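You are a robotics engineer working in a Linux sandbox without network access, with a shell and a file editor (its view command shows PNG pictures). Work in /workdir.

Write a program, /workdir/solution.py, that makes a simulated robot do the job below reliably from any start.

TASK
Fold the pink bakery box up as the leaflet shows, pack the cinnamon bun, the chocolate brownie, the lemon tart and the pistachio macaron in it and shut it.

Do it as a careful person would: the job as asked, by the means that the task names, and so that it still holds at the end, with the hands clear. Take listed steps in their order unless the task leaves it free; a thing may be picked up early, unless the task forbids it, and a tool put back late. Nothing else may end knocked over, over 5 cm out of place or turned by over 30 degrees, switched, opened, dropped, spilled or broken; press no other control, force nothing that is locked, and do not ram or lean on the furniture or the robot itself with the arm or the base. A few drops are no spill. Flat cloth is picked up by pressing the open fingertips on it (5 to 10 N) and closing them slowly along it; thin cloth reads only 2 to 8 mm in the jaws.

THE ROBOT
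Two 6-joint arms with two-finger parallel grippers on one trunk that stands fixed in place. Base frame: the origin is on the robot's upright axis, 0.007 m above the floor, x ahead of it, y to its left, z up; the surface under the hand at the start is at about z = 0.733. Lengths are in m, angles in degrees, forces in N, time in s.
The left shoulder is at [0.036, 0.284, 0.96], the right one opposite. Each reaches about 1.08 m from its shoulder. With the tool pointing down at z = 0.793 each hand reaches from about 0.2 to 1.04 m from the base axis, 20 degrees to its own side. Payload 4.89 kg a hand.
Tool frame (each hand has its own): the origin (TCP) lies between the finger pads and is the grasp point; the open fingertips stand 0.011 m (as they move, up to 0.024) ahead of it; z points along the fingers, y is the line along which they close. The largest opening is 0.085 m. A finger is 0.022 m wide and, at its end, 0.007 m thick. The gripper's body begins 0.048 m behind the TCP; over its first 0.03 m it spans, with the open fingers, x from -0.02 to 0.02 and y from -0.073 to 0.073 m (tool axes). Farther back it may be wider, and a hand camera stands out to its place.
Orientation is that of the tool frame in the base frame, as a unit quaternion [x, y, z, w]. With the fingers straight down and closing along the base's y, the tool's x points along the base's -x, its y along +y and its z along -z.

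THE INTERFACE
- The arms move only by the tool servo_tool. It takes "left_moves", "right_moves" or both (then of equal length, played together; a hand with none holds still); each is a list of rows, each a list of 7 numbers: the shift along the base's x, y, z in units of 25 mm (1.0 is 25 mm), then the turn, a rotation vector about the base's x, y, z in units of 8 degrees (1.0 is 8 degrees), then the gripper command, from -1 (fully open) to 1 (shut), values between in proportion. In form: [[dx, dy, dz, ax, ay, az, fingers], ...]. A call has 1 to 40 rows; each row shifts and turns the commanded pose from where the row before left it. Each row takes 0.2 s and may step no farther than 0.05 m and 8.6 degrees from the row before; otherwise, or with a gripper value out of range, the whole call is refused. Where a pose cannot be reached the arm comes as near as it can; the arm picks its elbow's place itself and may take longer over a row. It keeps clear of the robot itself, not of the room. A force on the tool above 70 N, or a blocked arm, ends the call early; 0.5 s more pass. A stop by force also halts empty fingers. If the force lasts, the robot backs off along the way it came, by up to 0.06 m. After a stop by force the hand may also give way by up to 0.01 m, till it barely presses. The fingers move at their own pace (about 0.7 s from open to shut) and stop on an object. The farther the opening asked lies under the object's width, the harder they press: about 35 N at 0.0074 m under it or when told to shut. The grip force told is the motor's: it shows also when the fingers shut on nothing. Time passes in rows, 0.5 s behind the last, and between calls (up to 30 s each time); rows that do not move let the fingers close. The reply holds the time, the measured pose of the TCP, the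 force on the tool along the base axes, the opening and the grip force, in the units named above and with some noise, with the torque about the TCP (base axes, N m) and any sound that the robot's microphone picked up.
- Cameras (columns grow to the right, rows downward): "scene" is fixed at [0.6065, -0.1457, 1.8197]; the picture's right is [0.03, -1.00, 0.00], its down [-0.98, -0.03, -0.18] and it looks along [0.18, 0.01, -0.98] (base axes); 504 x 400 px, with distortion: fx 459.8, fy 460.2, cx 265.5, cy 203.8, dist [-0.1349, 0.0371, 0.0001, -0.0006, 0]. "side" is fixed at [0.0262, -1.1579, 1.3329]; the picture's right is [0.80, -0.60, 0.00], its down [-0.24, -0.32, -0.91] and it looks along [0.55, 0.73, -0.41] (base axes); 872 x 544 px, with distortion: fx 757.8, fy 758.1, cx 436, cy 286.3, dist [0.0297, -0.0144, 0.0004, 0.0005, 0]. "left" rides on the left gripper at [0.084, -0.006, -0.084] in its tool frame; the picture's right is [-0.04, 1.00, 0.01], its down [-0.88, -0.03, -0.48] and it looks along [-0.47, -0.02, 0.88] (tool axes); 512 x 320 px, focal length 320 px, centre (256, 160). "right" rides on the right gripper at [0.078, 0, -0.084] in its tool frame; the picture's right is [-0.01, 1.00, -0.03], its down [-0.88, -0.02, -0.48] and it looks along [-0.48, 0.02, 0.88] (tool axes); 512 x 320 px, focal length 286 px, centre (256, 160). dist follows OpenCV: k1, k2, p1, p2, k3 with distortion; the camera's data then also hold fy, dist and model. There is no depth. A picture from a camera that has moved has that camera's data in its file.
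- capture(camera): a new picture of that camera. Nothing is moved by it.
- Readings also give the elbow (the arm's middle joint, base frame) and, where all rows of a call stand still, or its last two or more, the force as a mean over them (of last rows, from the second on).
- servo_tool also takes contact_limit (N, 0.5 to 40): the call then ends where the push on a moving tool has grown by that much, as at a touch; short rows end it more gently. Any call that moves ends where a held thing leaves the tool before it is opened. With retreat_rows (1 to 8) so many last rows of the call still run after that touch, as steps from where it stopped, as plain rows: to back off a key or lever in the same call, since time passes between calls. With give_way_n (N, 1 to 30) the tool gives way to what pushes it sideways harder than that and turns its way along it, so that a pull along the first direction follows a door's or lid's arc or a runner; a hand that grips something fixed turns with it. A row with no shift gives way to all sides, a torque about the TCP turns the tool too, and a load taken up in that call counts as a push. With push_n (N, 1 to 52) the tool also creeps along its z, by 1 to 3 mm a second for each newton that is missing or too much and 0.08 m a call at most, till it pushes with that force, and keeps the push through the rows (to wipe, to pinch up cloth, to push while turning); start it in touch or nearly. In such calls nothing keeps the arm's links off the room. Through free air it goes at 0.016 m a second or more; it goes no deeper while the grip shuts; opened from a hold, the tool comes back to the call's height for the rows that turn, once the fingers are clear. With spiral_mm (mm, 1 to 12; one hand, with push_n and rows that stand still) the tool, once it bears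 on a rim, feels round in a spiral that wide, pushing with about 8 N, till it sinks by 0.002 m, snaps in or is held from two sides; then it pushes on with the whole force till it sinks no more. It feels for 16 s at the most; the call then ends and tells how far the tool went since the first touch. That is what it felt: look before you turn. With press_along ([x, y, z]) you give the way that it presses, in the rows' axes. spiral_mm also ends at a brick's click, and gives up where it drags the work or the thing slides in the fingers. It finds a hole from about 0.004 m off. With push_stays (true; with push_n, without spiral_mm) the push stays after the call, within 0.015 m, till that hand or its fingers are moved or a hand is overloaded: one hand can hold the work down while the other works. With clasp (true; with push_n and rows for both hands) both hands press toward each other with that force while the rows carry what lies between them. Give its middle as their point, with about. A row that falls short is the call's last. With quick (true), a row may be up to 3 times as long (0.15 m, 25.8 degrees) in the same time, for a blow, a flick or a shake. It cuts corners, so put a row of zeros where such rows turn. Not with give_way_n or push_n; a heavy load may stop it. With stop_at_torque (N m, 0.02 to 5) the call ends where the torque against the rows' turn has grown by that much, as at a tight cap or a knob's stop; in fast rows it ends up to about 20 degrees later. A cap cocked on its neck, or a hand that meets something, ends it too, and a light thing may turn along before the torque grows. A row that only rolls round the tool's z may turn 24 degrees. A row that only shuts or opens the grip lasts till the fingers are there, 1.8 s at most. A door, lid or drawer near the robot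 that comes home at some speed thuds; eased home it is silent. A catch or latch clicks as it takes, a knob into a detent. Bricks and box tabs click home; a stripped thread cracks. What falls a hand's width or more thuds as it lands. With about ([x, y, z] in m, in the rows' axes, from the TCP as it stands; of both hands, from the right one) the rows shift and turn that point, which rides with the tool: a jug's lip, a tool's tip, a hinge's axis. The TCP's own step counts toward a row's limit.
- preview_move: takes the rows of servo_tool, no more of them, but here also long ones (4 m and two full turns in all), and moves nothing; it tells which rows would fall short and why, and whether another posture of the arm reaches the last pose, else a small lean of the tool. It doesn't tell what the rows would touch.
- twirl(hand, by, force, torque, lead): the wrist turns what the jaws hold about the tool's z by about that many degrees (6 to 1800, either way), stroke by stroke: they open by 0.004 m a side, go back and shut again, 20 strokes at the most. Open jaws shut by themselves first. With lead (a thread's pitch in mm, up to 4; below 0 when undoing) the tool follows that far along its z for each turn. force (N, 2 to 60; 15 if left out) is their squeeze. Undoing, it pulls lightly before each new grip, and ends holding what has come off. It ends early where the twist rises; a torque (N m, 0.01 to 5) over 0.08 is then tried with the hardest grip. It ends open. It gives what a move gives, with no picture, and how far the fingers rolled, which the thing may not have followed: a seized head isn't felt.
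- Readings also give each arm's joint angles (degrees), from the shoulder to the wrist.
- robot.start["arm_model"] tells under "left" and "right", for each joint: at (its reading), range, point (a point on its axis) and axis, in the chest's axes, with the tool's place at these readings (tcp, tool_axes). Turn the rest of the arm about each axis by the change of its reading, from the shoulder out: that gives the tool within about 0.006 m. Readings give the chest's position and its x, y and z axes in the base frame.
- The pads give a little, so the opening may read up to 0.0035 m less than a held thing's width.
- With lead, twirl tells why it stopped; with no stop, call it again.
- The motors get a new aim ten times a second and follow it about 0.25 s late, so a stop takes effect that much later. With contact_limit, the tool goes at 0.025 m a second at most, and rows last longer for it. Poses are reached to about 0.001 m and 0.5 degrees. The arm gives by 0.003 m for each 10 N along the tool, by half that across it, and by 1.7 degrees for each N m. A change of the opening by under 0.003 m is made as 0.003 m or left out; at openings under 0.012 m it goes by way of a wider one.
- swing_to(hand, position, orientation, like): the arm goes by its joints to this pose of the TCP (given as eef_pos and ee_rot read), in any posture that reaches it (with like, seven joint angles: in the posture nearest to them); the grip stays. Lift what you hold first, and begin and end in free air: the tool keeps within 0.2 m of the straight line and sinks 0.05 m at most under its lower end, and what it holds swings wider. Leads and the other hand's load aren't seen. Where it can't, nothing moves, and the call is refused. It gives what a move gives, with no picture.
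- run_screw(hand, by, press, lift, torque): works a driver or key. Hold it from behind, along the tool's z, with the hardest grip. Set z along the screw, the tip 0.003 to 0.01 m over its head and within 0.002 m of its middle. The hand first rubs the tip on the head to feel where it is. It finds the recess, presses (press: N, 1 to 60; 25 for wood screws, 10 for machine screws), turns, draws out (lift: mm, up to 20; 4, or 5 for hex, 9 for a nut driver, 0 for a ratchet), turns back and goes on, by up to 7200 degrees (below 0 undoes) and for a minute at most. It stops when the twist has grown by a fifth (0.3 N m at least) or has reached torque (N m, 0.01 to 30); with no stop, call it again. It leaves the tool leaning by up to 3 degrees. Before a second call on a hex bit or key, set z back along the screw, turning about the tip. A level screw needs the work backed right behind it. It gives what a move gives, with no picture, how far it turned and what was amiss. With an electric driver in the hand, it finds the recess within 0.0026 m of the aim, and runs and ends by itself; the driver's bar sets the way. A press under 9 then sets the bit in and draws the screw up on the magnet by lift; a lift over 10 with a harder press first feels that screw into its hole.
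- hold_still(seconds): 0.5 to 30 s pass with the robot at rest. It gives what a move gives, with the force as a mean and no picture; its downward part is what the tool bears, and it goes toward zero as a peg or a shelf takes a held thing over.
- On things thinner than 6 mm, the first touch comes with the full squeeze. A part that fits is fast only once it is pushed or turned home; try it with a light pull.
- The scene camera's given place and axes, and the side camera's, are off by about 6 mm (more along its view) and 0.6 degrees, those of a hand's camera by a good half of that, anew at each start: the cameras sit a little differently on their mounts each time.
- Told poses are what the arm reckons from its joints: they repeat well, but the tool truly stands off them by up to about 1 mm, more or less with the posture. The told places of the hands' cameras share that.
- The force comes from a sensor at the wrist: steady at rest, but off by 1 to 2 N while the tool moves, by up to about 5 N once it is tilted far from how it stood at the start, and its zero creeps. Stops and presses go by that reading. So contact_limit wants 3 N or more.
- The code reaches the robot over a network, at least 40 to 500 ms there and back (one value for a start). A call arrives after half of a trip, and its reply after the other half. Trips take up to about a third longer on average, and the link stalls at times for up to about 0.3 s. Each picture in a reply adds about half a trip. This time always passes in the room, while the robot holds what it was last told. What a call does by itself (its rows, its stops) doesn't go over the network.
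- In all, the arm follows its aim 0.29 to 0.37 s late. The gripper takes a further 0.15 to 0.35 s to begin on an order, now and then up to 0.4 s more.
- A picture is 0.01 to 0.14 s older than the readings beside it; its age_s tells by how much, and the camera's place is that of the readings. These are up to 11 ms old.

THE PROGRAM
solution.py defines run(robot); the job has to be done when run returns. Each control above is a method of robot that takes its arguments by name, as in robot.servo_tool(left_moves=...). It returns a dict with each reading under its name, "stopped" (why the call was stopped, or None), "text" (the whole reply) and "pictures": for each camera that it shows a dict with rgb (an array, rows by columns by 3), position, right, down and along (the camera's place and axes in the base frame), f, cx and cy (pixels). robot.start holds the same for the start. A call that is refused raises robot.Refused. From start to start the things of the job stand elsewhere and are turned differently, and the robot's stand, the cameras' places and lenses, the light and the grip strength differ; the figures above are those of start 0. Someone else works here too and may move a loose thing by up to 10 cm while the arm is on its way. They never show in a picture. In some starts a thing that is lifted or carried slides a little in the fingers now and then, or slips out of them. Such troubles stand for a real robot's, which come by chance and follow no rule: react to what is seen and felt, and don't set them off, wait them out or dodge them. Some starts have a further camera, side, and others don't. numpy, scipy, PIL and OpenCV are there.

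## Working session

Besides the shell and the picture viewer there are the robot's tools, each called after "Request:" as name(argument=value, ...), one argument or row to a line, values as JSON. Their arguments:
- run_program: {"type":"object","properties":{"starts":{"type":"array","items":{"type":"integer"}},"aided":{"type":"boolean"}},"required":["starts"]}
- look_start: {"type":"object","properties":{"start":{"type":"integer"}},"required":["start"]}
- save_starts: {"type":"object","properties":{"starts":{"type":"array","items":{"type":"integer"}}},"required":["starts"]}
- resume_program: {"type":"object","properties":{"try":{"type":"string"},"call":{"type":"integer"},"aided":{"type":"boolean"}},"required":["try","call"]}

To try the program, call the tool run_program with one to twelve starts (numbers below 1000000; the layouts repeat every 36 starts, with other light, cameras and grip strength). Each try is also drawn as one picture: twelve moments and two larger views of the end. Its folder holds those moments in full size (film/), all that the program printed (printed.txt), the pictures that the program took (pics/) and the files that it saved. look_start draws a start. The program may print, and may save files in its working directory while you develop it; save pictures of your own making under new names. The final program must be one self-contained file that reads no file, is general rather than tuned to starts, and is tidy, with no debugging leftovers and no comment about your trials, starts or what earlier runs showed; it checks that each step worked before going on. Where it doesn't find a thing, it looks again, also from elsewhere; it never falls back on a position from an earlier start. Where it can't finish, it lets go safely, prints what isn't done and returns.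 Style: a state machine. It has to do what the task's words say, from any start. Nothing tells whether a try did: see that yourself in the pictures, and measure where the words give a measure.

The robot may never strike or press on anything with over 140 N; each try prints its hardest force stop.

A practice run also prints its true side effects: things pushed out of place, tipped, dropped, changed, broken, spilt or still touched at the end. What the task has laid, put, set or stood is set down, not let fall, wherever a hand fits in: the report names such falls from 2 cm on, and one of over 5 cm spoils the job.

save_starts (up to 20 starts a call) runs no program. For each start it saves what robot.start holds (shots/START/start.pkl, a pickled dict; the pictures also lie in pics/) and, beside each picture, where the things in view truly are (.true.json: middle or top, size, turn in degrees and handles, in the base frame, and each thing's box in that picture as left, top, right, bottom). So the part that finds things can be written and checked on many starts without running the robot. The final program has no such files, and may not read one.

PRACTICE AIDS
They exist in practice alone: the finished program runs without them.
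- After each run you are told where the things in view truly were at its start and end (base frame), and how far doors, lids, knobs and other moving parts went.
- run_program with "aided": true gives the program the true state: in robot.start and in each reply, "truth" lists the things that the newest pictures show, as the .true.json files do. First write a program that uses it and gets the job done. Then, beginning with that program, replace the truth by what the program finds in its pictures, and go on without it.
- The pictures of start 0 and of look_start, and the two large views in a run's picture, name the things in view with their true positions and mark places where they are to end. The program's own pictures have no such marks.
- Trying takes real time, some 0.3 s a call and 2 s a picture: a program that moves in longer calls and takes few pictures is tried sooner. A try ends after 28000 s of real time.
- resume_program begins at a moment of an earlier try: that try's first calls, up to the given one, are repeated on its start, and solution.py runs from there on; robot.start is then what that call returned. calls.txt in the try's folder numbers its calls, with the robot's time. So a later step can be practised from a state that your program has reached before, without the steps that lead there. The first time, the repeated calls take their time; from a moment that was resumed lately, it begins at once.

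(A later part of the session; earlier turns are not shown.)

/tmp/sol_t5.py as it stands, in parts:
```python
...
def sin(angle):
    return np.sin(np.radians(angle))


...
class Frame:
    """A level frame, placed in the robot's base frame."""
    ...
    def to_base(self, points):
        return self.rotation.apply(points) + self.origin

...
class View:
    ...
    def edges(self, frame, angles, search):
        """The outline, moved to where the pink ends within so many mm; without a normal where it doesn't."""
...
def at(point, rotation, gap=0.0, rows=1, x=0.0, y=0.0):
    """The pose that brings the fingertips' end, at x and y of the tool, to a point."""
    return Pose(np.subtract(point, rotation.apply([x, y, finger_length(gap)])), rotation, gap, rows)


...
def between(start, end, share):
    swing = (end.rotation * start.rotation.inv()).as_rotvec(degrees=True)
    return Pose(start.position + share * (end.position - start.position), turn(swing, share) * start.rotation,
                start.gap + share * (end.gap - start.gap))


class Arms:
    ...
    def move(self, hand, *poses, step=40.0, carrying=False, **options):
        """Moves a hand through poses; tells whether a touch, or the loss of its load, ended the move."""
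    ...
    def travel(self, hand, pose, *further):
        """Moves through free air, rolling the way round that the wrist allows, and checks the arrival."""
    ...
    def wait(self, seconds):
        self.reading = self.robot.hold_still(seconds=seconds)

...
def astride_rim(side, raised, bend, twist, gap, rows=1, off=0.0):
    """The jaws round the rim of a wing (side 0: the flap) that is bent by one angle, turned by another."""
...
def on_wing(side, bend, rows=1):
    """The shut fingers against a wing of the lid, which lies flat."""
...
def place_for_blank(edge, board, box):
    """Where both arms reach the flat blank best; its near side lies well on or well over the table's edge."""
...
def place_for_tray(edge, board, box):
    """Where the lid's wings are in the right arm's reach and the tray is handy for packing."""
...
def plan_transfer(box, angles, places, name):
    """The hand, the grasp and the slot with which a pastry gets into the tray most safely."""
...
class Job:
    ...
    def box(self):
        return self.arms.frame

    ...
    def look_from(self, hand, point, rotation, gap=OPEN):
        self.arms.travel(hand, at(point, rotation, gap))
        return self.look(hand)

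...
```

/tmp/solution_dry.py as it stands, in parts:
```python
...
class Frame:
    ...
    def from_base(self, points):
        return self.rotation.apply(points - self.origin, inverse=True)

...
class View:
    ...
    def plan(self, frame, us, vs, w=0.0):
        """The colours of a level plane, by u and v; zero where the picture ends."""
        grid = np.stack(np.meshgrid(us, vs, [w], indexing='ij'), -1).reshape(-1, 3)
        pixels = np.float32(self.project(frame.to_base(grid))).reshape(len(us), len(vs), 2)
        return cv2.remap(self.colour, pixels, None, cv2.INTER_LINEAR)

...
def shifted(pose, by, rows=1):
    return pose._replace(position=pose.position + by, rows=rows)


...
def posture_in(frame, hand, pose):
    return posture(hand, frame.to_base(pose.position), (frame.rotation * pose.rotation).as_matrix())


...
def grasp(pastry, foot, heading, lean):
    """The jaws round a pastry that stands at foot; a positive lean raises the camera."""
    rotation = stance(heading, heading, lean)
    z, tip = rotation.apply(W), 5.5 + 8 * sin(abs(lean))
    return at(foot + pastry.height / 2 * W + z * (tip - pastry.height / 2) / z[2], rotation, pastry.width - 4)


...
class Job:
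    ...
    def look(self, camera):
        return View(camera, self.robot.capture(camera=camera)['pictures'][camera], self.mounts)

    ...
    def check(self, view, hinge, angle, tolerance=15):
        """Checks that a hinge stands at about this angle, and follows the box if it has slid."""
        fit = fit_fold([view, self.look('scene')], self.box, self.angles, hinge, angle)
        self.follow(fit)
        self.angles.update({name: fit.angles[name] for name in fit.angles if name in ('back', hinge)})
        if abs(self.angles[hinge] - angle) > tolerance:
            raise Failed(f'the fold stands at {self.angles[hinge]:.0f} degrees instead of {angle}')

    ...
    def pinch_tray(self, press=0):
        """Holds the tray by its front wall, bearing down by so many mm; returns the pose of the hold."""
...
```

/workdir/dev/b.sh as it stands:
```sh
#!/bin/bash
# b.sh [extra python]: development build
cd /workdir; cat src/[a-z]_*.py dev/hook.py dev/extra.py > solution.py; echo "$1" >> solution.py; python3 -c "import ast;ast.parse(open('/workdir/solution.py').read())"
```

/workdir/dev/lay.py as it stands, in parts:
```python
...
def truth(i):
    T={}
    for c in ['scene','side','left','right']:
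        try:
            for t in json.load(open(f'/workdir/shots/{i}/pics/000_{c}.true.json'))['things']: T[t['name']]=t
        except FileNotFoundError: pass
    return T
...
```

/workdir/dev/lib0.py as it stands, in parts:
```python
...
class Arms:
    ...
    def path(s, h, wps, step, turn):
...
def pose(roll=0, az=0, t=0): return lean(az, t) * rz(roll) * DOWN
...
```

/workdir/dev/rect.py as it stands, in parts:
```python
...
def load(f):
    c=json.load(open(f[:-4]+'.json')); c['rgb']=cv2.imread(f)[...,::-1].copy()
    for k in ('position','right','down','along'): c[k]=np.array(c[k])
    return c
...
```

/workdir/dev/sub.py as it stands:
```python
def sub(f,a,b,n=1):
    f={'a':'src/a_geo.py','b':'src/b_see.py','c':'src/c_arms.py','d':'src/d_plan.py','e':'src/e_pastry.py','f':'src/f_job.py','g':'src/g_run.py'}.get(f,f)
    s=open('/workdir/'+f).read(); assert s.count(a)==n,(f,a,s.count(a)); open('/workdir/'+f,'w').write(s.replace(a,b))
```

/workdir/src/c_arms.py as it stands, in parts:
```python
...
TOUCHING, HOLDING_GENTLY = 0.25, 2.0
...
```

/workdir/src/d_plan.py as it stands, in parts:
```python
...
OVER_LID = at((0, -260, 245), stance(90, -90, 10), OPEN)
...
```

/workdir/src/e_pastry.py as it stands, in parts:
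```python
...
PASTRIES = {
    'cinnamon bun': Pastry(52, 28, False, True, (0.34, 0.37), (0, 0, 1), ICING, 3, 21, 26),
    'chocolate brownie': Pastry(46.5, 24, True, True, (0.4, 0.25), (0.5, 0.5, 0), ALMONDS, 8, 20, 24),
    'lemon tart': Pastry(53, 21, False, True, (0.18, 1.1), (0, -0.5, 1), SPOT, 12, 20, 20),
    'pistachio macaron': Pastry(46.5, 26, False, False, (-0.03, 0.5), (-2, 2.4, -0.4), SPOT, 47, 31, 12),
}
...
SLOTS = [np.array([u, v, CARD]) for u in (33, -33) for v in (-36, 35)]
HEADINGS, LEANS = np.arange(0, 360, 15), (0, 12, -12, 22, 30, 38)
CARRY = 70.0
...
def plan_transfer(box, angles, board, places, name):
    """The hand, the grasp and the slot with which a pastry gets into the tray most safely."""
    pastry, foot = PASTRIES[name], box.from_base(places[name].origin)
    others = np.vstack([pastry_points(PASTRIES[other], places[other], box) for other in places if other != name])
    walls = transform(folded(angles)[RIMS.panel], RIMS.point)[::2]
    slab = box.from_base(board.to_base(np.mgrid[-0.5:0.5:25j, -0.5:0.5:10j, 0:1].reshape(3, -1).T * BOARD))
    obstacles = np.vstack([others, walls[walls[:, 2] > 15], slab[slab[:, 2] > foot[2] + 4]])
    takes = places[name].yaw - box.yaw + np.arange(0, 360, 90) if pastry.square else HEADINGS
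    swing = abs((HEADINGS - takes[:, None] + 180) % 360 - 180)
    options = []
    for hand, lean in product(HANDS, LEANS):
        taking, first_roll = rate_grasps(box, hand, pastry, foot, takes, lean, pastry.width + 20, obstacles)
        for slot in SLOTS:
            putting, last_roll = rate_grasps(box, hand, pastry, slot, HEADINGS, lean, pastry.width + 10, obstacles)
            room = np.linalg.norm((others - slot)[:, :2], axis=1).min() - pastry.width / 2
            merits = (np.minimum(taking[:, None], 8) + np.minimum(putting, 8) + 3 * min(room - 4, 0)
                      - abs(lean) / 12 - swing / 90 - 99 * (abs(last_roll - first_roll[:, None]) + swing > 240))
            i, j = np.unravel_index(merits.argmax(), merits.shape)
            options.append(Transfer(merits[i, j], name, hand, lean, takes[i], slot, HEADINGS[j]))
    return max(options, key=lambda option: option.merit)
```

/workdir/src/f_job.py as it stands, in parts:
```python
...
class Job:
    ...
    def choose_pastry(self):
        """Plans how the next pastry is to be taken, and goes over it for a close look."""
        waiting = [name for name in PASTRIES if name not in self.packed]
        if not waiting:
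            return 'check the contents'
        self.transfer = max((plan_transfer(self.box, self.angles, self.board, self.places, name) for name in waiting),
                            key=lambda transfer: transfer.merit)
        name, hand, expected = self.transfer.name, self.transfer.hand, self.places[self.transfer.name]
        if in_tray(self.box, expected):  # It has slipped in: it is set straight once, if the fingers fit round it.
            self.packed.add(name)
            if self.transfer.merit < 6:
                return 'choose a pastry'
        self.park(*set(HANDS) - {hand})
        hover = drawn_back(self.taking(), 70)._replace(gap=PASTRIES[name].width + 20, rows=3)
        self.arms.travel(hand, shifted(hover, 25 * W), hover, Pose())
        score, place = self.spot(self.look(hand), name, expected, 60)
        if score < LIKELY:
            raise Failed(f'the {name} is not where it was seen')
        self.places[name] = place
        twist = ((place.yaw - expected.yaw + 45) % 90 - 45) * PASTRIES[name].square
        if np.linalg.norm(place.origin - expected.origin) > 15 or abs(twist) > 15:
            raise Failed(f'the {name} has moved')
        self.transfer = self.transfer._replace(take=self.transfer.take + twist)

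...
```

```bash
cd /workdir; grep -n 'pastr' runs/049_start10/sum.txt | cut -c1-200; awk '/^== choose_pastry/{n++} n>=4' runs/049_start10/log.txt | sed 's/  */ /g; s/ $//; s/^\(#[0-9]*\) [0-9]*s/\1/' | grep -v '^#[0-9]* \(scene\|left\|right\)$' | awk '/== check_contents/{exit} {print}' | tr '\n' ';' | cut -c1-6000
```

```text
24:find_pastries#312 [2,-1,1 -1 0] BW37 WT80
25:choose_pastry#323 macaron l-12 m15 0.71(-4,1)  
26:pick_pastry_up#326 g45/1.8  
27:pack_pastry#346 0.87(1,-2) [1,0,1 -1 0]  macaron(34,-37,17)
28:choose_pastry#354 tart l0 m14 0.83(-2,1)  
29:pick_pastry_up#357 g46/3.7  
30:pack_pastry#382 0.84(0,-1)   tart(-33,-37,13)
31:choose_pastry#390 brownie l30 m13 0.83(-1,1)  
32:pick_pastry_up#393 g40/2.2  
33:pack_pastry#413 0.85(1,0)   brownie(33,33,15)
34:choose_pastry#421 bun r38 m2 0.63(-2,-1)  
35:pick_pastry_up#426 FAILED the cinnamon bun is not between the jaws g72/0.0   bun(224,257,27)
36:find_pastries#468 [3,-1,1 -1 0] 
37:choose_pastry#473 bun l30 m1 0.74(-1,2)  
38:pick_pastry_up#476 g36/3.3   bun(226,259,27)t1
39:pack_pastry#513 0.80(-1,0) [1,-1,1 -1 0]  bun(-33,37,18)
40:choose_pastry#521  
== choose_pastry;#422 L(-35,22,190) F(0,0,0) g85/0;#423 L(-403,457,263) F(0,0,0) g85/0;#424 R(193,224,106) F(-2,2,-1) g71/0;#425 R(193,224,81) F(-1,1,0) g71/0; spot bun right 0.63 223,253,12 (-2,-1);choose_pastry#421 bun r38 m2 0.63(-2,-1);== pick_pastry_up;#427 R(203,235,59) F(-1,1,-1) g71/0;#428 R(221,253,26) F(-1,1,-1) g71/0;#429 R(223,255,23) F(-1,1,-1) g57/0;#430 R(223,255,23) F(-1,1,-1) g56/0;#431 R(223,255,23) F(-1,1,-1) g56/0;#432 R(223,255,22) F(-1,1,-1) g55/0;#433 R(223,255,22) F(-1,1,-1) g55/0;#434 R(223,255,22) F(-1,1,-1) g55/0;#435 R(223,255,22) F(-1,1,-1) g54/0;#436 R(223,255,22) F(-1,1,-1) g54/0;#437 R(223,255,22) F(-1,1,-1) g53/0;#438 R(223,255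,22) F(-1,1,-1) g52/0;#439 R(223,255,22) F(-1,1,-1) g52/0;#440 R(224,256,22) F(-1,1,-1) g51/0;#441 R(224,256,22) F(-1,1,-1) g50/0;#442 R(224,256,22) F(-1,1,-1) g50/0;#443 R(224,256,22) F(-1,1,-1) g49/0;#444 R(224,256,21) F(-1,1,-1) g48/0;#445 R(224,256,21) F(-1,1,-1) g48/0;#446 R(224,256,21) F(-1,1,-1) g47/0;#447 R(224,256,21) F(-1,1,-1) g47/0;#448 R(224,256,21) F(-1,1,-1) g47/0;#449 R(224,256,21) F(-1,1,-1) g46/1;#450 R(224,256,21) F(-1,1,-1) g46/1;#451 R(224,256,21) F(-1,1,-1) g46/0;#452 R(224,256,21) F(-1,0,0) g43/2;#453 R(224,256,21) F(-1,1,0) g43/2;#454 R(224,256,21) F(-1,1,0) g43/2; stop: stopped in row 1 (right hand): the held thing left the tool; the comma;#455 R(224,256,20) F(-1,1,-1) g40/1 STOP;#456 R(224,256,20) F(-1,1,-1) g40/0;#457 R(224,256,20) F(-2,1,0) g40/1; stop: stopped in row 1 (right hand): the held thing left the tool; the comma;#458 R(224,256,20) F(-1,2,-1) g37/1 STOP bun(224,257,27);#459 R(224,256,20) F(-1,2,-1) g37/1;#460 R(224,256,20) F(-1,2,0) g37/1;#461 R(222,252,27) F(-1,1,-2) g72/0; FAILED the cinnamon bun is not between the jaws;pick_pastry_up#426 FAILED the cinnamon bun is not between the jaws g72/0.0 bun(224,257,27);#462 R(222,252,158) F(-2,1,0) g72/0;#463 R(-307,-385,262) F(0,1,-1) g85/0;#465 L(-35,24,190) F(0,0,0) g85/0 [4,-3,1 -1 0]; locate 2,-2,0 -0.5 share 0.97 [2,-1,1 -1 0];#467 L(-37,26,190) F(0,0,0) g85/0 [2,-1,1 -1 0];#468 L(-401,459,263) F(0,0,0) g85/0;== find_pastries;#470 L(-36,25,190) F(0,1,0) g85/0; locate 0,0,0 0.1 share 0.96 [3,-1,1 -1 0];#472 L(51,259,283) F(0,0,0) g85/0 [3,-1,1 -1 0]; spot bun scene 0.58 221,256,12 (-5,0); spot brownie scene 0.76 34,34,3 (-1,1); spot tart scene 0.76 -33,-37,3 (-2,1); spot macaron scene 0.90 35,-36,3 (-1,1); spot bun left 0.43 20,205,12 (-207,-51); spot brownie left 0.86 36,32,3 (1,-1); spot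 tart left 0.84 -32,-39,3 (-1,-1); spot macaron left 0.86 37,-39,3 (1,-2); spot bun left 0.63 226,258,12 (0,2); spot brownie left 0.80 35,31,3 (0,-2); spot tart left 0.37 223,248,12 (254,285); spot macaron left 0.82 37,-45,3 (1,-8);find_pastries#468 [3,-1,1 -1 0];== choose_pastry;#474 L(190,249,113) F(1,1,-1) g72/0;#475 L(190,249,89) F(1,0,-1) g72/0; spot bun left 0.74 225,258,12 (-1,2);choose_pastry#473 bun l30 m1 0.74(-1,2);== pick_pastry_up;#477 L(203,253,65) F(1,0,-2) g72/0;#478 L(224,258,28) F(1,1,-2) g72/0;#479 L(226,258,25) F(0,1,-1) g57/0;#480 L(226,258,25) F(0,0,-2) g56/0;#481 L(226,258,25) F(1,1,-2) g56/0;#482 L(226,258,24) F(0,0,-2) g55/0;#483 L(226,258,24) F(1,1,-1) g54/0;#484 L(226,259,24) F(0,1,-2) g54/0;#485 L(226,259,24) F(0,1,-2) g53/0;#486 L(226,258,24) F(1,1,-1) g53/0;#487 L(226,259,24) F(1,1,-2) g52/0;#488 L(226,259,24) F(1,1,-2) g51/0;#489 L(226,259,23) F(1,1,-2) g50/0;#490 L(226,259,23) F(1,1,-2) g50/0;#491 L(226,259,23) F(0,0,-2) g49/0;#492 L(226,259,23) F(1,1,-2) g49/0;#493 L(226,259,23) F(0,1,-2) g49/0;#494 L(226,259,23) F(1,1,-2) g48/0;#495 L(226,259,23) F(1,1,-1) g47/0;#496 L(226,259,23) F(0,1,-2) g47/0;#497 L(227,259,23) F(1,0,-2) g46/0;#498 L(227,259,23) F(1,1,-2) g45/0;#499 L(227,259,23) F(1,1,-2) g45/0;#500 L(227,259,22) F(0,1,-1) g44/0;#501 L(227,259,22) F(0,1,-2) g43/0;#502 L(227,259,22) F(1,1,-2) g43/0;#503 L(227,259,22) F(0,1,-1) g43/0;#504 L(227,259,22) F(1,1,-2) g42/0 bun(226,259,27);#505 L(227,259,22) F(1,1,-2) g42/0;#506 L(227,259,22) F(1,1,-2) g42/0;#507 L(227,259,22) F(0,1,-1) g42/0;#508 L(227,259,22) F(1,1,-1) g38/1;#509 L(227,259,22) F(1,1,-1) g38/2;#510 L(227,259,22) F(1,1,-1) g38/2;#511 L(227,259,22) F(0,1,-1) g36/3;#512 L(227,259,22) F(1,1,-1) g36/2;#513 L(227,259,22) F(1,1,-1) g36/3;pick_pastry_up#476 g36/3.3 bun(226,259,27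)t1;== pack_pastry;#514 L(227,259,80) F(1,0,-2) g36/3 bun(226,259,84)t1;#515 L(-31,37,80) F(1,1,-2) g36/3 bun(-33,37,84)t1;#516 L(-31,37,22) F(1,0,-1) g36/3 bun(-32,36,26)t1;#517 L(-31,36,14) F(0,1,1) g36/3 bun(-32,36,18)t1;#518 L(-32,37,13) F(1,1,-1) g48/0;#519 L(-49,32,99) F(1,0,-2) g48/0;#520 L(-37,25,191) F(0,0,0) g85/0; locate 1,0,0 -0.1 share 0.96 [1,-1,1 -1 0]; spot bun left 0.80 -35,37,3 (-1,0);pack_pastry#513 0.80(-1,0) [1,-1,1 -1 0] bun(-33,37,18);== choose_pastry;choose_pastry#521;
```

```bash
cd /workdir; cat dev/gr.py; python3 dev/gr.py '049_*' | cut -c1-190
```

```text
import re,glob,sys
for D in sorted(glob.glob('/workdir/runs/'+sys.argv[1])):
    t0=0; on=False; name=''
    for l in open(D+'/log.txt'):
        m=re.match(r'choose_pastry#\d+ (\w+) (\S+)',l)
        if m: name=m[1][:3]+' '+m[2]
        if l.startswith('=='):
            if on and (name[:3]=='mac')==(len(sys.argv)>2): print(D[-7:],name,''.join(out))
            on='pick_pastry' in l; out=[]
        m=re.match(r'#(\d+) (\d+)s .* g(\d+)/(\d+) (STOP)?',l)
        if m and on:
            T={int(x.split()[0]):float(x.split()[1]) for x in open(D+'/calls.txt') if x[0].isdigit()}
            dt=T[int(m[1])]-T[int(m[1])-1]
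            if int(m[4])>0 or len(out)>0: out.append((' ' if dt>1.45 else ',')+f"{m[3]}/{m[4]}"+('S' if m[5] else ''))
start10 tar l0 ,51/1,51/1,48/2,48/2,48/2 46/4,46/4,46/4
start10 bro l30 ,40/2,40/2,40/2
start10 bun r38  46/1,46/1,46/0,43/2,43/2,43/2 40/1S,40/0,40/1 37/1S,37/1,37/1 72/0 72/0 85/0 85/0 85/0 85/0
start10 bun l30 ,38/1,38/2,38/2 36/3,36/2,36/3
start11 tar l-12  55/1,55/0,55/0 55/1,55/1,55/1 52/2,52/2,52/2
start11 bun l0  54/1,54/1,53/0 50/1S,50/0,50/1 48/1S,48/1,48/0,44/3,44/3,44/3
start11 bro l30 ,46/1,46/0,48/2S,42/2,42/2,39/3,39/4,39/4
start12 tar r12 ,50/1,50/1,46/2,46/2,46/2,44/3,44/3,44/3
start12 bun r0 ,46/2,46/2,46/2,44/3,44/2,44/2
start12 bro r22 ,46/1,46/0,43/1,43/1,43/2,40/2,40/3,40/3
start13 tar l12  54/1,54/0,54/0 53/7S,53/0S 51/2,49/3,49/3,49/3
start13 bro l30 ,46/1,43/2,43/2,43/2,41/3,41/3,41/2
start13 bun l-12  47/1,47/0,47/1,44/1,44/2,44/2,41/3,41/4,41/4
start14 bun l-12  48/2,48/2,48/2,46/2,46/3,46/3
start14 tar l0  52/1,52/0,52/1,48/1,48/2,48/2
start14 bro l12  45/1,45/1,45/2,40/4,40/3,40/4
start15 tar r12 ,49/2,49/1,49/1,46/3,46/3,46/4
start15 bun r0  50/1,50/1,50/0,46/1,46/2,46/2,44/3,44/2,44/3
start15 bro r22  47/1,47/0,47/0 44/2,44/2,44/2,41/4,41/4,41/4
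start16 tar r12  48/1,48/0,48/0,45/1,45/1,45/2 42/3,42/3,42/2
start16 bro l-12  44/1,44/0,44/1,41/2,41/2,41/2
start16 bun l-12  52/1,52/0,52/0,49/2,49/2,49/2 48/0 50/9S 46/2,46/2 44/4,44/4,44/3
start18 bun l0  53/1,53/0,53/0,48/3,48/3,48/3
start18 tar l22 ,54/1,54/1 51/0S,51/1,51/1,51/9S,47/4,47/4
start18 bro l-12  47/1,47/0,47/2,42/2,42/3,42/2
start19 bun r12 ,48/1 44/2,44/2,44/1
start19 bro r0  46/1,46/1,46/1 44/1,44/1,44/1 41/3,41/3,41/3
start19 tar r22  52/1,52/1,52/2,50/2,50/3,50/2
_start7 bun r12 ,45/2,45/2,45/2,42/2,43/3,43/2
_start7 tar l22 ,46/1,46/1,46/1,44/3,44/3,44/3
_start7 bro r22  48/1,48/1,48/1,44/2,44/2,44/2,42/3,42/3,42/3
_start8 tar l-12 ,53/2,53/2,53/2,51/3,51/3,51/2
_start8 bun l0  50/1,50/0,50/0 50/1,50/1,50/1,46/2,46/2,46/1
_start8 bro r22  47/1,47/1,47/1,43/2,43/3,43/2
```

```bash
cd /workdir; cat dev/t9.py; cat dev/sub.py; cat src/b_see.py
```

```text
import sys,pickle,glob,numpy as np,time
open('/tmp/sol_t5.py','w').write(''.join(open(f).read() for f in sorted(glob.glob('/workdir/src/[a-z]_*.py')))); sys.path.insert(0,'/tmp')
import sol_t5 as S
sys.path.insert(0,'dev'); from lay import truth
from multiprocessing import Pool
E=pickle.load(open('/workdir/dev/edges.pkl','rb'))
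def one(i):
    b,e,B=[S.Frame(*x) for x in E[i]]; T=truth(i); box=S.place_for_tray(e,B,S.place_for_blank(e,B,b))
    A={k:90 for k in S.PANELS if k!='base'}; A.update({'back':37,'lid':6,'flap':47})
    P={n:S.Frame([*np.array(T[n]['centre'][:2])*1000,box.origin[2]+12],T[n]['yaw']) for n in S.PASTRIES}; todo=list(P); out=[]
    while todo:
        t=max((S.plan_transfer(box,A,P,n) for n in todo),key=lambda t:t.merit); todo.remove(t.name)
        P[t.name]=S.Frame(box.to_base(t.slot),P[t.name].yaw+t.put-t.take); out.append((t.merit,f"{t.name.split()[1][:2]}{t.hand[0].upper()}{t.lean}:{t.merit:.0f}"))
    return min(out)[0],f'{i} '+' '.join(x[1] for x in out)
R=sorted(Pool(2).map(one,range(36))); print(' | '.join(x[1] for x in R[:18])); print([round(x[0]) for x in R])
def sub(f,a,b,n=1):
    f={'a':'src/a_geo.py','b':'src/b_see.py','c':'src/c_arms.py','d':'src/d_plan.py','e':'src/e_pastry.py','f':'src/f_job.py','g':'src/g_run.py'}.get(f,f)
    s=open('/workdir/'+f).read(); assert s.count(a)==n,(f,a,s.count(a)); open('/workdir/'+f,'w').write(s.replace(a,b))
# ------------------------------------------------------------------ seeing

PINK, DARK = np.float32([1, -2, 1]), np.float32([0, -0.2, -0.2])
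BOARD = np.array([295.0, 111.0, 12.0])


class View:
    """A picture and the place of its camera, put right by the error of the camera's mount."""

    def __init__(self, camera, picture, mounts):
        self.camera, self.picture, self.mounts = camera, picture, mounts
        self.position = 1000 * np.array(picture['position'])
        self.axes = np.array([picture[name] for name in ('right', 'down', 'along')])
        self.colour = np.log(cv2.GaussianBlur(np.float32(picture['rgb']), (0, 0), 0.7) + 12)
        self.pink = self.colour @ PINK

    def project(self, points):
        """Pixel places of points of the base frame."""
        mount, lens = self.mounts[self.camera], self.picture
        seen = turn(mount[3:], 1).apply((points - self.position) @ self.axes.T + mount[:3])
        x, y = np.clip(seen[:, :2] / np.maximum(seen[:, 2:], 1), -5, 5).T
        k1, k2, p1, p2, k3 = lens.get('dist', np.zeros(5))
        r = x * x + y * y
        gain = 1 + r * (k1 + r * (k2 + r * k3))
        x, y = (x * gain + 2 * p1 * x * y + p2 * (r + 2 * x * x),
                y * gain + 2 * p2 * x * y + p1 * (r + 2 * y * y))
        return np.c_[lens['f'] * x + lens['cx'], lens.get('fy', lens['f']) * y + lens['cy']]

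    def plan(self, frame, us, vs, w=0.0):
        """The colours of a level plane, by u and v; zero where the picture ends."""
        grid = np.stack(np.meshgrid(us, vs, [w], indexing='ij'), -1).reshape(-1, 3)
        pixels = np.float32(self.project(frame.to_base(grid))).reshape(len(us), len(vs), 2)
        return cv2.remap(self.colour, pixels, None, cv2.INTER_LINEAR)

    def outline(self, frame, angles):
        """The rims at which the pink should end in this view: the box's silhouette and the cuts that show."""
        eye, shape = frame.from_base(self.position), folded(angles)
        placed = shape[RIMS.panel]
        facing = np.sign(transform(np.linalg.inv(shape), eye)[RIMS.panel, 2:] - CARD / 2)
        flat = RIMS.point + CARD / 2 * facing * W
        points = transform(placed, flat)
        outward, through = (transform(placed, flat + step) - points for step in (RIMS.outward, -facing * W))
        aside = np.cross(np.cross(outward, through), points - eye)
        aside *= (np.sign(np.sum(aside * outward, axis=1)) / np.linalg.norm(aside, axis=1))[:, None]
        pixels = self.project(frame.to_base(points))
        normals = self.project(frame.to_base(points + aside)) - pixels
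        scale = np.linalg.norm(normals, axis=1, keepdims=True) + 1e-6
        cuts = RIMS.cut & (CARD * np.sum(scale * aside * through, axis=1) > 2)
        cuts &= (first_hit(shape, eye, points) > 0.97) & (first_hit(shape, eye, points + 5 * outward) > 1.03)
        free = np.all([np.isinf(first_hit(shape, eye, points + aside * step / scale)) for step in (2, 5, 8)], axis=0)
        free &= np.all(cdist(pixels, pixels[cuts]) > 12, axis=1)
        keep = np.flatnonzero((cuts | free) & np.all((pixels > 6) & (pixels < np.flip(self.pink.shape) - 7), axis=1))
        keep = keep[np.unique(pixels[keep] // 4, axis=0, return_index=True)[1]]
        return RIMS.panel[keep], flat[keep], pixels[keep], (normals / scale)[keep]

    def edges(self, frame, angles, search):
        """The outline, moved to where the pink ends within so many mm; without a normal where it doesn't."""
        panels, flat, pixels, normals = self.outline(frame, angles)
        reach = 1.5 + search * self.picture['f'] / max(np.linalg.norm(self.position - frame.origin), 200)
        offsets = np.arange(-reach, reach, 0.25)
        steps = sum(sign * along(self.pink, pixels, normals, offsets - sign * d)
                    for sign in (1, -1) for d in (0.75, 1.75)) / 2
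        best = (steps * (1 - 0.4 * abs(offsets) / reach)).argmax(axis=1)
        found = (steps.max(axis=1) > 0.07) & (best > 0) & (best < len(offsets) - 1)
        return panels, flat, pixels + offsets[best, None] * normals, normals * found[:, None]


def along(image, pixels, normals, offsets):
    """An image's values at these offsets along each pixel's normal."""
    places = pixels[:, None] + normals[:, None] * np.reshape(offsets, (1, -1, 1))
    return map_coordinates(image, [places[..., 1], places[..., 0]], order=1, mode='nearest')


Fit = namedtuple('Fit', 'frame angles share support')


def fit_box(views, frame, angles, searches=(10, 5, 2, 1), height=0.01, calibrate=False):
    """Lays the box's outline on the pictures by its place and the angles of its bent hinges.

    Also tells the share of the outline that matches, and a score by which to compare fits.
    height is the doubt about the table's height. With calibrate, the blank also serves as
    a target from which the errors of the cameras' mounts are found.
    """
    mounts, expected = views[0].mounts, np.array(list(angles.values()), float)
    cameras = sorted({view.camera for view in views}) if calibrate else []
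    doubts = np.concatenate([(100, 100, height, 30), np.full(len(angles), 2)] + [
        np.array([3, 3, 6, 0.35, 0.35, 0.35]) * (1 if camera in HANDS else 2) for camera in cameras])

    def unpack(x):
        place, bends, errors = np.split(x, (4, 4 + len(angles)))
        mounts.update(zip(cameras, errors.reshape(-1, 6).copy()))
        return frame.moved(*place), dict(zip(angles, expected + bends))

    def misses(x, matches):
        place, bends = unpack(x)
        shape = folded(bends)
        return np.concatenate([
            np.sum((view.project(place.to_base(transform(shape[panels], flat))) - pixels) * normals, axis=1)
            for view, (panels, flat, pixels, normals) in zip(views, matches)])

    def costs(x, matches, scale):
        miss = misses(x, matches)
        return np.r_[miss / np.hypot(1, miss / scale), x / doubts]

    x = np.concatenate([np.zeros(4 + len(angles))] + [mounts[camera] for camera in cameras])
    for search in searches:
        matches = [view.edges(*unpack(x), search) for view in views]
        x = least_squares(costs, x + 1e-3, args=(matches, 0.5 + search / 2), method='lm', max_nfev=20 * len(x)).x
    close = (abs(misses(x, matches)) < 1.5) & np.concatenate([match[3].any(axis=1) for match in matches])
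    return Fit(*unpack(x), close.sum() / max(len(close), 50), np.sum(close - 0.3))


def gauge(views, frame, angles, hinge):
    """The angle of one hinge at which the box's outline matches the pictures best."""
    def support(angle):
        found = [view.edges(frame, {**angles, hinge: angle}, 3)[3].any(axis=1) for view in views]
        return np.sum(np.concatenate(found) - 0.3) - abs(angle - angles[hinge]) / 10

    return max(range(0, 121, 2 if hinge in ('back', 'lid') else 5), key=support)


def fit_fold(views, frame, angles, hinge, angle):
    """Fits the box with a hinge folded to an angle, unless the pictures clearly show it unmoved or elsewhere."""
    def fit(guess):
        guesses = {**angles, hinge: guess}
        if 'back' in angles and hinge != 'back':
            guesses['back'] = gauge(views, frame, guesses, 'back')
        return fit_box(views, frame, guesses)

    expected = fit(angle)
    others = map(fit, (angles.get(hinge, 0), gauge(views, expected.frame, expected.angles, hinge)))
    return max(expected._replace(support=expected.support + 8), *others, key=lambda option: option.support)


def search_shape(view, frame, us, vs, tint, polygons, yaws):
    """The frame in which flat polygons best cover a patch that has more of a tint than its ground."""
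    cell = us[1] - us[0]
    slope = np.dstack(np.gradient(cv2.GaussianBlur(view.plan(frame, us, vs) @ tint, (0, 0), 1.2)))
    slope /= np.linalg.norm(slope, axis=2, keepdims=True) + 0.03
    half, found = int(np.linalg.norm(np.vstack(polygons), axis=1).max() / cell) + 4, []
    for yaw in yaws:
        shape = np.zeros((2 * half + 1, 2 * half + 1), np.float32)
        for corners in polygons:
            drawn = turn(W, yaw).apply(corners)[:, 1::-1] / cell + half
            cv2.fillPoly(shape, [np.int32(np.round(drawn))], 1)
        pattern = np.dstack(np.gradient(cv2.GaussianBlur(shape, (0, 0), 0.8)))
        _, score, _, (j, i) = cv2.minMaxLoc(cv2.matchTemplate(slope, pattern, cv2.TM_CCORR))
        found.append((score, us[i + half], vs[j + half], yaw))
    _, u, v, yaw = max(found)
    return frame.moved(u, v, 0, yaw)


def search_box(view, around, angles):
    """The rough place of the box, folded so far, wherever it is on the table."""
    eye = around.from_base(view.position)
    panels = [transform(matrix, panel.corners) for matrix, panel in zip(folded(angles), PANELS.values())]
    shadows = [eye + (corners - eye) * eye[2] / (eye[2] - corners[:, 2:]) for corners in panels]
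    return search_shape(view, around, np.arange(-700, 700, 5.0), np.arange(-1100, 1100, 5.0),
                        PINK, shadows, range(-60, 61, 3))


def search_board(view, edge):
    """The frame of the dark serving board, which lies to the left of the box."""
    corners = BOARD * [(1, 1, 0), (1, -1, 0), (-1, -1, 0), (-1, 1, 0)] / 2
    return search_shape(view, edge.moved(w=BOARD[2]), np.arange(-70, 550, 3.0), np.arange(20, 700, 3.0),
                        DARK, [corners], range(-90, 90, 2))


def search_table_edge(view, box):
    """A frame on the table's near edge, with u pointing over the table: where its colour first breaks off."""
    cell = 2.0
    us, vs = np.arange(0, -400, -cell), np.arange(-520, 400, cell)
    blank = np.zeros((len(us), len(vs)), np.uint8)
    for panel in PANELS.values():
        cv2.fillPoly(blank, [np.int32((panel.corners[:, 1::-1] - (vs[0], 0)) / (cell, -cell))], 1)
    colour = view.plan(box, us, vs)
    steps = np.linalg.norm(colour[4:] - colour[:-4], axis=2) * (1 - cv2.dilate(blank, np.ones((13, 13)))[2:-2])
    breaks = (steps[:-1] > 0.25) & (steps[:-1] >= steps[1:])
    points = np.c_[us[breaks.argmax(axis=0) + 2], vs][breaks.any(axis=0)]
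    lines = []
    for yaw in np.arange(-45, 45, 0.5):
        support = np.exp(-((points @ (cos(yaw), sin(yaw)) - us[:, None]) / 3) ** 2).sum(axis=1)
        lines.append((support.max(), us[support.argmax()], yaw))
    _, u, yaw = max(lines)
    return box.moved(yaw=yaw).moved(u)
```

```bash
cd /workdir/dev; cat > /tmp/e1.py <<'EOF'
from sub import sub
sub('c', '''            track += [between(start, end, (i + 1) / rows) for i in range(rows)]
        return track
''', '''            track += [between(start, end, (i + 1) / rows) for i in range(rows)]
        return [pose._replace(position=pose.position.round(1)) for pose in track]  # The robot counts in 0.1 mm.
''')
sub('c', 'TOUCHING, HOLDING_GENTLY = 0.25, 2.0', 'TOUCHING, HOLDING_GENTLY = 0.25, 1.5')
sub('e', '''    z, tip = rotation.apply(W), 5.5 + 8 * sin(abs(lean))
    return at(foot + pastry.height / 2 * W + z * (tip - pastry.height / 2) / z[2], rotation, pastry.width - 4)
''', '''    z, tip = rotation.apply(W), 5.5 + 8 * sin(abs(lean))
    middle = foot + (6 * z[0], 6 * z[1], pastry.height / 2)
    return at(middle + z * (tip - pastry.height / 2) / z[2], rotation, pastry.width - 4)
''')
sub('f', '''        arms, astride = self.arms, partial(astride_rim, side, 32)
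        self.pinch_tray(7)
        arms.travel('right', *[astride_rim(side, a, 0, 45, 60, off=40) for a in (68, *range(62, 31, -5))])
        arms.move('right', astride(0, 45, 20, 5))
        arms.move('right', *[astride(*way, 2) for way in ((15, 52, 15), (30, 60, 12), (50, 70, 9), (70, 82, 6))])
''', '''        arms, astride, hinge = self.arms, partial(astride_rim, side, 32), ('wing', side) if side else 'flap'
        first, *further = [(bend, 45 + bend / 2) for bend in np.linspace(self.angles.get(hinge, 0), 70, 5)]
        self.pinch_tray(7)
        arms.travel('right', *[astride_rim(side, a, *first, 60, off=40) for a in (68, *range(62, 31, -5))])
        arms.move('right', astride(*first, 20, 5))
        arms.move('right', *[astride(*way, gap, 2) for way, gap in zip(further, (15, 12, 9, 6))])
''')
sub('f', "self.check(self.look_from('right', OVER_LID), ('wing', side) if side else 'flap', 50, 20)", "self.check(self.look_from('right', OVER_LID), hinge, 55, 15 if side else 25)")
sub('f', '''        arms.move('right', *[on_wing(side, a, 3) for a in (35, 50, 65, 80, 95, 110, 125, 140, 152, 164, 175)])
        arms.wait(10)
''', '''        arms.move('right', *[on_wing(side, a, 3) for a in (35, 50, 65, 80, 95, 110, 125, 140, 152, 164)])
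        arms.move('right', *[on_wing(side, a, 2) for a in (150, 135, 120, 105, 120, 135, 150, 164, 175)])
        arms.wait(10)
''')
sub('f', '"""Presses a wing down onto the flat lid; it springs back to just past a right angle."""', '"""Presses a wing down onto the flat lid, twice; it springs back to just past a right angle."""')
EOF
python3 /tmp/e1.py 2>&1 || (cp /tmp/e1.py . && python3 e1.py && rm e1.py)
cat > t9.py <<'EOF'
import sys,pickle,glob,numpy as np,time
open('/tmp/sol_t5.py','w').write(''.join(open(f).read() for f in sorted(glob.glob('/workdir/src/[a-z]_*.py')))); sys.path.insert(0,'/tmp')
import sol_t5 as S
sys.path.insert(0,'/workdir/dev'); from lay import truth
from multiprocessing import Pool
E=pickle.load(open('/workdir/dev/edges.pkl','rb'))
def one(a):
    i,pol=a
    b,e,B=[S.Frame(*x) for x in E[i]]; T=truth(i); box=S.place_for_tray(e,B,S.place_for_blank(e,B,b))
    A={k:90 for k in S.PANELS if k!='base'}; A.update({'back':37,'lid':6,'flap':47})
    P={n:S.Frame([*np.array(T[n]['centre'][:2])*1000,box.origin[2]+12],T[n]['yaw']) for n in S.PASTRIES}; todo=list(P); out=[]
    while todo:
        key=[lambda t:t.merit, lambda t:min(t.merit,9)+P[t.name].origin[0]/1000, lambda t:min(t.merit,6)+P[t.name].origin[0]/1000][pol]
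        t=max((S.plan_transfer(box,A,B,P,n) for n in todo),key=key); todo.remove(t.name)
        P[t.name]=S.Frame(box.to_base(t.slot),P[t.name].yaw+t.put-t.take); out.append((t.merit,f"{t.name.split()[1][:2]}{t.hand[0].upper()}{t.lean}:{t.merit:.0f}"))
    return min(out)[0],f'{i} '+' '.join(x[1] for x in out)
for pol in range(3):
    R=sorted(Pool(2).map(one,[(i,pol) for i in range(36)])); print(' | '.join(x[1] for x in R[:6])); print([round(x[0]) for x in R])
EOF
cd /workdir; export OMP_NUM_THREADS=1; time python3 dev/t9.py
```

```text
Traceback (most recent call last):
  File "/tmp/e1.py", line 1, in <module>
    from sub import sub
ModuleNotFoundError: No module named 'sub'
9 buR12:15 maR12:14 taR22:12 brL38:-4 | 30 buL-12:15 brL0:14 taL22:13 maL30:2 | 32 buR12:15 brR30:13 maL30:8 taR30:5 | 34 maR-12:15 brR12:15 taR30:13 buR38:6 | 5 buL-12:15 brL0:14 taL22:13 maR38:7 | 16 taR12:15 brL-12:15 maL30:14 buL-12:7
[-4, 2, 5, 6, 7, 7, 7, 8, 9, 9, 9, 9, 9, 10, 10, 10, 10, 10, 10, 10, 11, 11, 12, 12, 12, 12, 12, 12, 12, 12, 12, 12, 12, 12, 12, 13]
9 taR22:14 maR12:14 buR30:13 brL38:-4 | 34 buR38:9 maR-12:15 taR-12:10 brR22:13 | 22 maR12:15 taR12:15 buR22:12 brR-12:10 | 20 maR30:13 taR22:12 brR-12:10 buR30:12 | 18 brL-12:15 maL12:15 buL30:13 taL-12:10 | 19 maL38:13 taR30:13 brR0:13 buR-12:10
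[-4, 9, 10, 10, 10, 10, 10, 10, 10, 11, 11, 11, 11, 11, 12, 12, 12, 12, 12, 12, 12, 12, 12, 12, 12, 12, 12, 12, 12, 12, 13, 13, 13, 13, 13, 13]
9 taR22:14 maR12:14 buR30:13 brL38:-4 | 34 buR38:9 maR-12:15 taR-12:10 brR22:13 | 22 maR12:15 taR12:15 buR22:12 brR-12:10 | 20 maR30:13 taR22:12 brR-12:10 buR30:12 | 18 brL-12:15 maL12:15 buL30:13 taL-12:10 | 19 maL38:13 taR30:13 brR0:13 buR-12:10
[-4, 9, 10, 10, 10, 10, 10, 10, 10, 11, 11, 11, 11, 11, 12, 12, 12, 12, 12, 12, 12, 12, 12, 12, 12, 12, 12, 12, 12, 12, 13, 13, 13, 13, 13, 13]
real	4m6.577s
user	6m30.494s
sys	0m54.397s
```

```bash
cd /workdir/dev; python3 - <<'EOF'
from sub import sub
sub('f', '''        self.transfer = max((plan_transfer(self.box, self.angles, self.board, self.places, name) for name in waiting),
                            key=lambda transfer: transfer.merit)
''', '''        self.transfer = max((plan_transfer(self.box, self.angles, self.board, self.places, name) for name in waiting),
                            key=lambda plan: (min(plan.merit, 9), self.places[plan.name].origin[0]))
''')
sub('f', '"""Plans how the next pastry is to be taken, and goes over it for a close look."""', '"""Chooses the farthest pastry that can be taken safely, and goes over it for a close look."""')
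EOF
cat > t13.py <<'EOF'
exec(open('/workdir/dev/t9.py').read().split('def one')[0])
i=9
b,e,B=[S.Frame(*x) for x in E[i]]; T=truth(i); box=S.place_for_tray(e,B,S.place_for_blank(e,B,b))
A={k:90 for k in S.PANELS if k!='base'}; A.update({'back':37,'lid':6,'flap':47})
P={n:S.Frame([*np.array(T[n]['centre'][:2])*1000,box.origin[2]+12],T[n]['yaw']) for n in S.PASTRIES}
for n in P: print(n,P[n].origin.round(),P[n].yaw)
n='chocolate brownie'; pa=S.PASTRIES[n]; foot=box.from_base(P[n].origin); takes=P[n].yaw-box.yaw+np.arange(0,360,90)
for h in S.HANDS:
  for lean in (0,22,30,38,46,54):
    print(h,lean,[round(S.posture_in(box,h,S.shifted(S.grasp(pa,foot,t,lean),90*S.W))[0]) for t in takes],[round(S.posture_in(box,h,S.shifted(S.grasp(pa,foot,t,lean),0*S.W))[0]) for t in takes])
for i in range(36):
    T=truth(i); print(i,max(round(T[n]['centre'][0],2) for n in S.PASTRIES),end='; ')
EOF
python3 t13.py
```

```text
cinnamon bun [778.   2. 744.] -125.0
chocolate brownie [1006.    3.  744.] -98.0
lemon tart [928.  -4. 744.] -116.0
pistachio macaron [861.  15. 744.] 152.0
left 0 [-119, -119, -119, -119] [-110, -110, -110, -110]
left 22 [-148, -221, -95, -28] [-140, -211, -87, -23]
left 30 [-160, -258, -88, 0] [-152, -248, -81, 2]
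left 38 [-171, -293, -81, 23] [-165, -285, -76, 21]
left 46 [-183, -327, -77, 40] [-178, -320, -74, 35]
left 54 [-196, -359, -73, 51] [-193, -353, -73, 42]
right 0 [-122, -122, -122, -122] [-112, -112, -112, -112]
right 22 [-71, -212, -177, -42] [-64, -202, -168, -36]
right 30 [-55, -245, -198, -18] [-50, -236, -190, -15]
right 38 [-41, -278, -219, 2] [-38, -269, -211, 1]
right 46 [-29, -309, -240, 16] [-29, -302, -234, 12]
right 54 [-20, -339, -262, 25] [-24, -333, -257, 16]
0 0.92; 1 0.93; 2 0.94; 3 0.93; 4 0.96; 5 0.95; 6 0.87; 7 0.92; 8 0.93; 9 1.01; 10 1.0; 11 0.88; 12 0.89; 13 0.87; 14 0.96; 15 0.88; 16 0.95; 17 0.85; 18 0.94; 19 0.91; 20 0.97; 21 0.92; 22 0.93; 23 1.01; 24 0.93; 25 0.9; 26 0.9; 27 0.91; 28 0.8; 29 0.91; 30 1.02; 31 0.91; 32 0.99; 33 0.92; 34 1.02; 35 0.96; 
```

```bash
cd /workdir/dev; cat > t13.py <<'EOF'
exec(open('/workdir/dev/t9.py').read().split('def one')[0])
i=9
b,e,B=[S.Frame(*x) for x in E[i]]; T=truth(i); box=S.place_for_tray(e,B,S.place_for_blank(e,B,b))
A={k:90 for k in S.PANELS if k!='base'}; A.update({'back':37,'lid':6,'flap':47})
P={n:S.Frame([*np.array(T[n]['centre'][:2])*1000,box.origin[2]+12],T[n]['yaw']) for n in S.PASTRIES}
print(box.origin,box.yaw,B.origin,B.yaw)
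n='chocolate brownie'
print(S.plan_transfer(box,A,B,P,n))
t=S.plan_transfer(box,A,B,P,'lemon tart'); print(t); P[t.name]=S.Frame(box.to_base(t.slot),0)
print(S.plan_transfer(box,A,B,P,n))
r=S.rate_grasps
def rg(box,hand,pastry,foot,headings,lean,*a):
    m,roll=r(box,hand,pastry,foot,headings,lean,*a)
    if lean>=30 and hand=='left': print(hand,lean,foot.round(),m.max().round(1),headings[m.argmax()],roll[m.argmax()].round())
    return m,roll
S.rate_grasps=rg; S.LEANS=(0,12,-12,22,30,34,38); print(S.plan_transfer(box,A,B,P,n))
EOF
python3 t13.py
```

```text
[ 805.41143121 -227.8269697   732.5       ] -12.5 [895.58584497   3.45981138 744.5       ] -8.5
Transfer(merit=np.float64(3.3841323427643903), name='chocolate brownie', hand='right', lean=38, take=np.float64(184.5), slot=array([ 33., -36.,   3.]), put=np.int64(135))
Transfer(merit=np.float64(13.833333333333332), name='lemon tart', hand='right', lean=22, take=np.int64(180), slot=array([ 33., -36.,   3.]), put=np.int64(150))
Transfer(merit=np.float64(-4.285519752431555), name='chocolate brownie', hand='left', lean=38, take=np.float64(184.5), slot=array([33., 35.,  3.]), put=np.int64(195))
left 30 [146. 269.  12.] -3.4 184.5 172.0
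left 30 [ 33. -36.   3.] -1.0 135 -157.0
left 30 [33. 35.  3.] -0.8 195 146.0
left 30 [-33. -36.   3.] -0.8 165 172.0
left 30 [-33.  35.   3.] -0.9 195 145.0
left 34 [146. 269.  12.] -1.0 184.5 172.0
left 34 [ 33. -36.   3.] 1.8 135 -157.0
left 34 [33. 35.  3.] -0.0 195 147.0
left 34 [-33. -36.   3.] -2.7 90 -108.0
left 34 [-33.  35.   3.] -2.7 90 -103.0
left 38 [146. 269.  12.] -1.1 184.5 172.0
left 38 [ 33. -36.   3.] 1.8 180 159.0
left 38 [33. 35.  3.] 0.1 195 148.0
left 38 [-33. -36.   3.] -2.7 90 -108.0
left 38 [-33.  35.   3.] -2.7 90 -102.0
Transfer(merit=np.float64(-3.935534916343582), name='chocolate brownie', hand='left', lean=34, take=np.float64(184.5), slot=array([33., 35.,  3.]), put=np.int64(195))
```

```bash
cd /workdir/dev; python3 - <<'EOF'
from sub import sub
sub('f', '''        self.transfer = max((plan_transfer(self.box, self.angles, self.board, self.places, name) for name in waiting),
                            key=lambda plan: (min(plan.merit, 9), self.places[plan.name].origin[0]))
''', '''        self.transfer = plan_packing(self.box, self.angles, self.board, self.places, waiting)
''')
sub('f', '"""Chooses the farthest pastry that can be taken safely, and goes over it for a close look."""', '"""Plans which pastry is next and how it is to be taken, and goes over it for a close look."""')
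sub('f', "waiting = [name for name in PASTRIES if name not in self.packed]", "waiting = set(PASTRIES) - self.packed")
sub('e', '''    return max(options, key=lambda option: option.merit)
''', '''    return max(options, key=lambda option: option.merit)


def plan_packing(box, angles, board, places, names):
    """The first transfer of a safe order, far pastries first, with the merit of that order's worst transfer."""
    best = None
    for name in sorted(names, key=lambda name: -places[name].origin[0]):
        plan = plan_transfer(box, angles, board, places, name)
        if len(names) > 1 and (best is None or plan.merit > best.merit):
            after = {**places, name: Frame(box.to_base(plan.slot), places[name].yaw + plan.put - plan.take)}
            plan = plan._replace(merit=min(plan.merit, plan_packing(box, angles, board, after, names - {name}).merit))
        if best is None or plan.merit > best.merit:
            best = plan
        if best.merit > 8:
            break
    return best
''')
sub('e', '(0, 12, -12, 22, 30, 38)', '(0, 12, -12, 22, 30, 36, 42)')
s=open('t9.py').read()
a=s.index('        key=['); b=s.index('; todo.remove')
s=s[:a]+"        t=S.plan_packing(box,A,B,P,set(todo))"+s[b:]
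open('t9.py','w').write(s.replace('range(3):','range(1):'))
EOF
cd /workdir; export OMP_NUM_THREADS=1; time python3 dev/t9.py
```

```text
34 buR42:9 maR22:11 taR22:11 brR22:11 | 22 maR12:10 taR12:10 buR22:10 brR-12:10 | 20 maR30:10 taR22:10 brR-12:10 buR30:12 | 9 brR42:10 taR22:10 maR30:10 buR-12:10 | 18 brL-12:10 maL12:10 buL30:10 taL-12:10 | 19 maL36:10 taR30:10 brR0:10 buR-12:10
[9, 10, 10, 10, 10, 10, 10, 10, 10, 11, 11, 11, 11, 11, 11, 12, 12, 12, 12, 12, 12, 12, 12, 12, 12, 12, 12, 12, 12, 12, 13, 13, 13, 13, 13, 13]
real	1m31.783s
user	2m25.362s
sys	0m19.845s
```

```bash
cd /workdir; dev/b.sh "MAXFAILS=5"; cat dev/cs.py | head -30
```

```text
#!/usr/bin/env python3
"""compact summary"""
import sys, glob, re, os
runs = sorted(glob.glob('/workdir/runs/*'))
N = sys.argv[1] if len(sys.argv) > 1 else os.path.basename(runs[-1]).split('_')[0]
KEY = {'raise_near_side':'RS','raise_far_side':'LS','turn_far_back_ear':'LBE','turn_near_back_ear':'RBE','turn_far_front_ear':'LFE','turn_near_front_ear':'RFE','raise_front':'FW','square_far_back_ear':'LBE','square_near_back_ear':'RBE','bend_near_wing':'RW','bend_far_wing':'LW','bend_flap':'FLAP','crease_near_wing':'RW','crease_far_wing':'LW','shut_lid':'LID'}
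for D in sorted(glob.glob(f'/workdir/runs/{N}_*'), key=lambda d: int(d.split('start')[1])):
    if not os.path.exists(D + '/sum.txt'):
        print('---', os.path.basename(D), open(D + '/printed.txt').read().replace('\n', ' | ')); continue
    ang = {}; out = []; worst = (0, '')
    for l in open(D + '/sum.txt'):
        l = re.sub(' +', ' ', l.strip()); m = re.match(r'(\w+)#(\d+)', l)
        if not m: out.append(f'<{l[:110]}>'); continue
        st = m[1]; ang.update({k: int(v) for k, v in re.findall(r'\b([A-Z]{2,4})(-?\d+)\b', l)})
        e = re.search(r'\[(-?\d+),(-?\d+),(-?\d+) (-?\d+)', l)
        if e and 'blank' not in st:
            d = max(abs(int(x)) for x in e.groups())
            if d > worst[0]: worst = (d, st)
        if 'FAILED' in l or st == 'shut_lid': out.append(f'<{l}>')
        elif st in KEY:
            t = ang.get(KEY[st], 0); q = re.search(r'~(-?\d+)', l)
            out.append(f'{t}' + (f'~{q[1]}' if q and abs(int(q[1]) - t) > 6 else ''))
        elif st == 'choose_pastry':
            q = re.match(r'\S+ (\w+) (\S+) (m\S+) (\S+)', l)
            if q: out.append(f'|{q[1][:3]} {q[2]} {q[3]} {q[4][1:]}')
        elif st == 'pick_pastry_up': out.append(l.split()[1])
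        elif st == 'pack_pastry': out += re.findall(r'[a-z]+\([^)]*\)t\d+', l)
        elif st in ('raise_back', 'raise_lid', 'lay_lid_flat'): out.append('b' + re.search(r'~(-?\d+)', l)[1])
    print('---', os.path.basename(D), ' '.join(out), f'err{worst[0]}@{worst[1]}')
```

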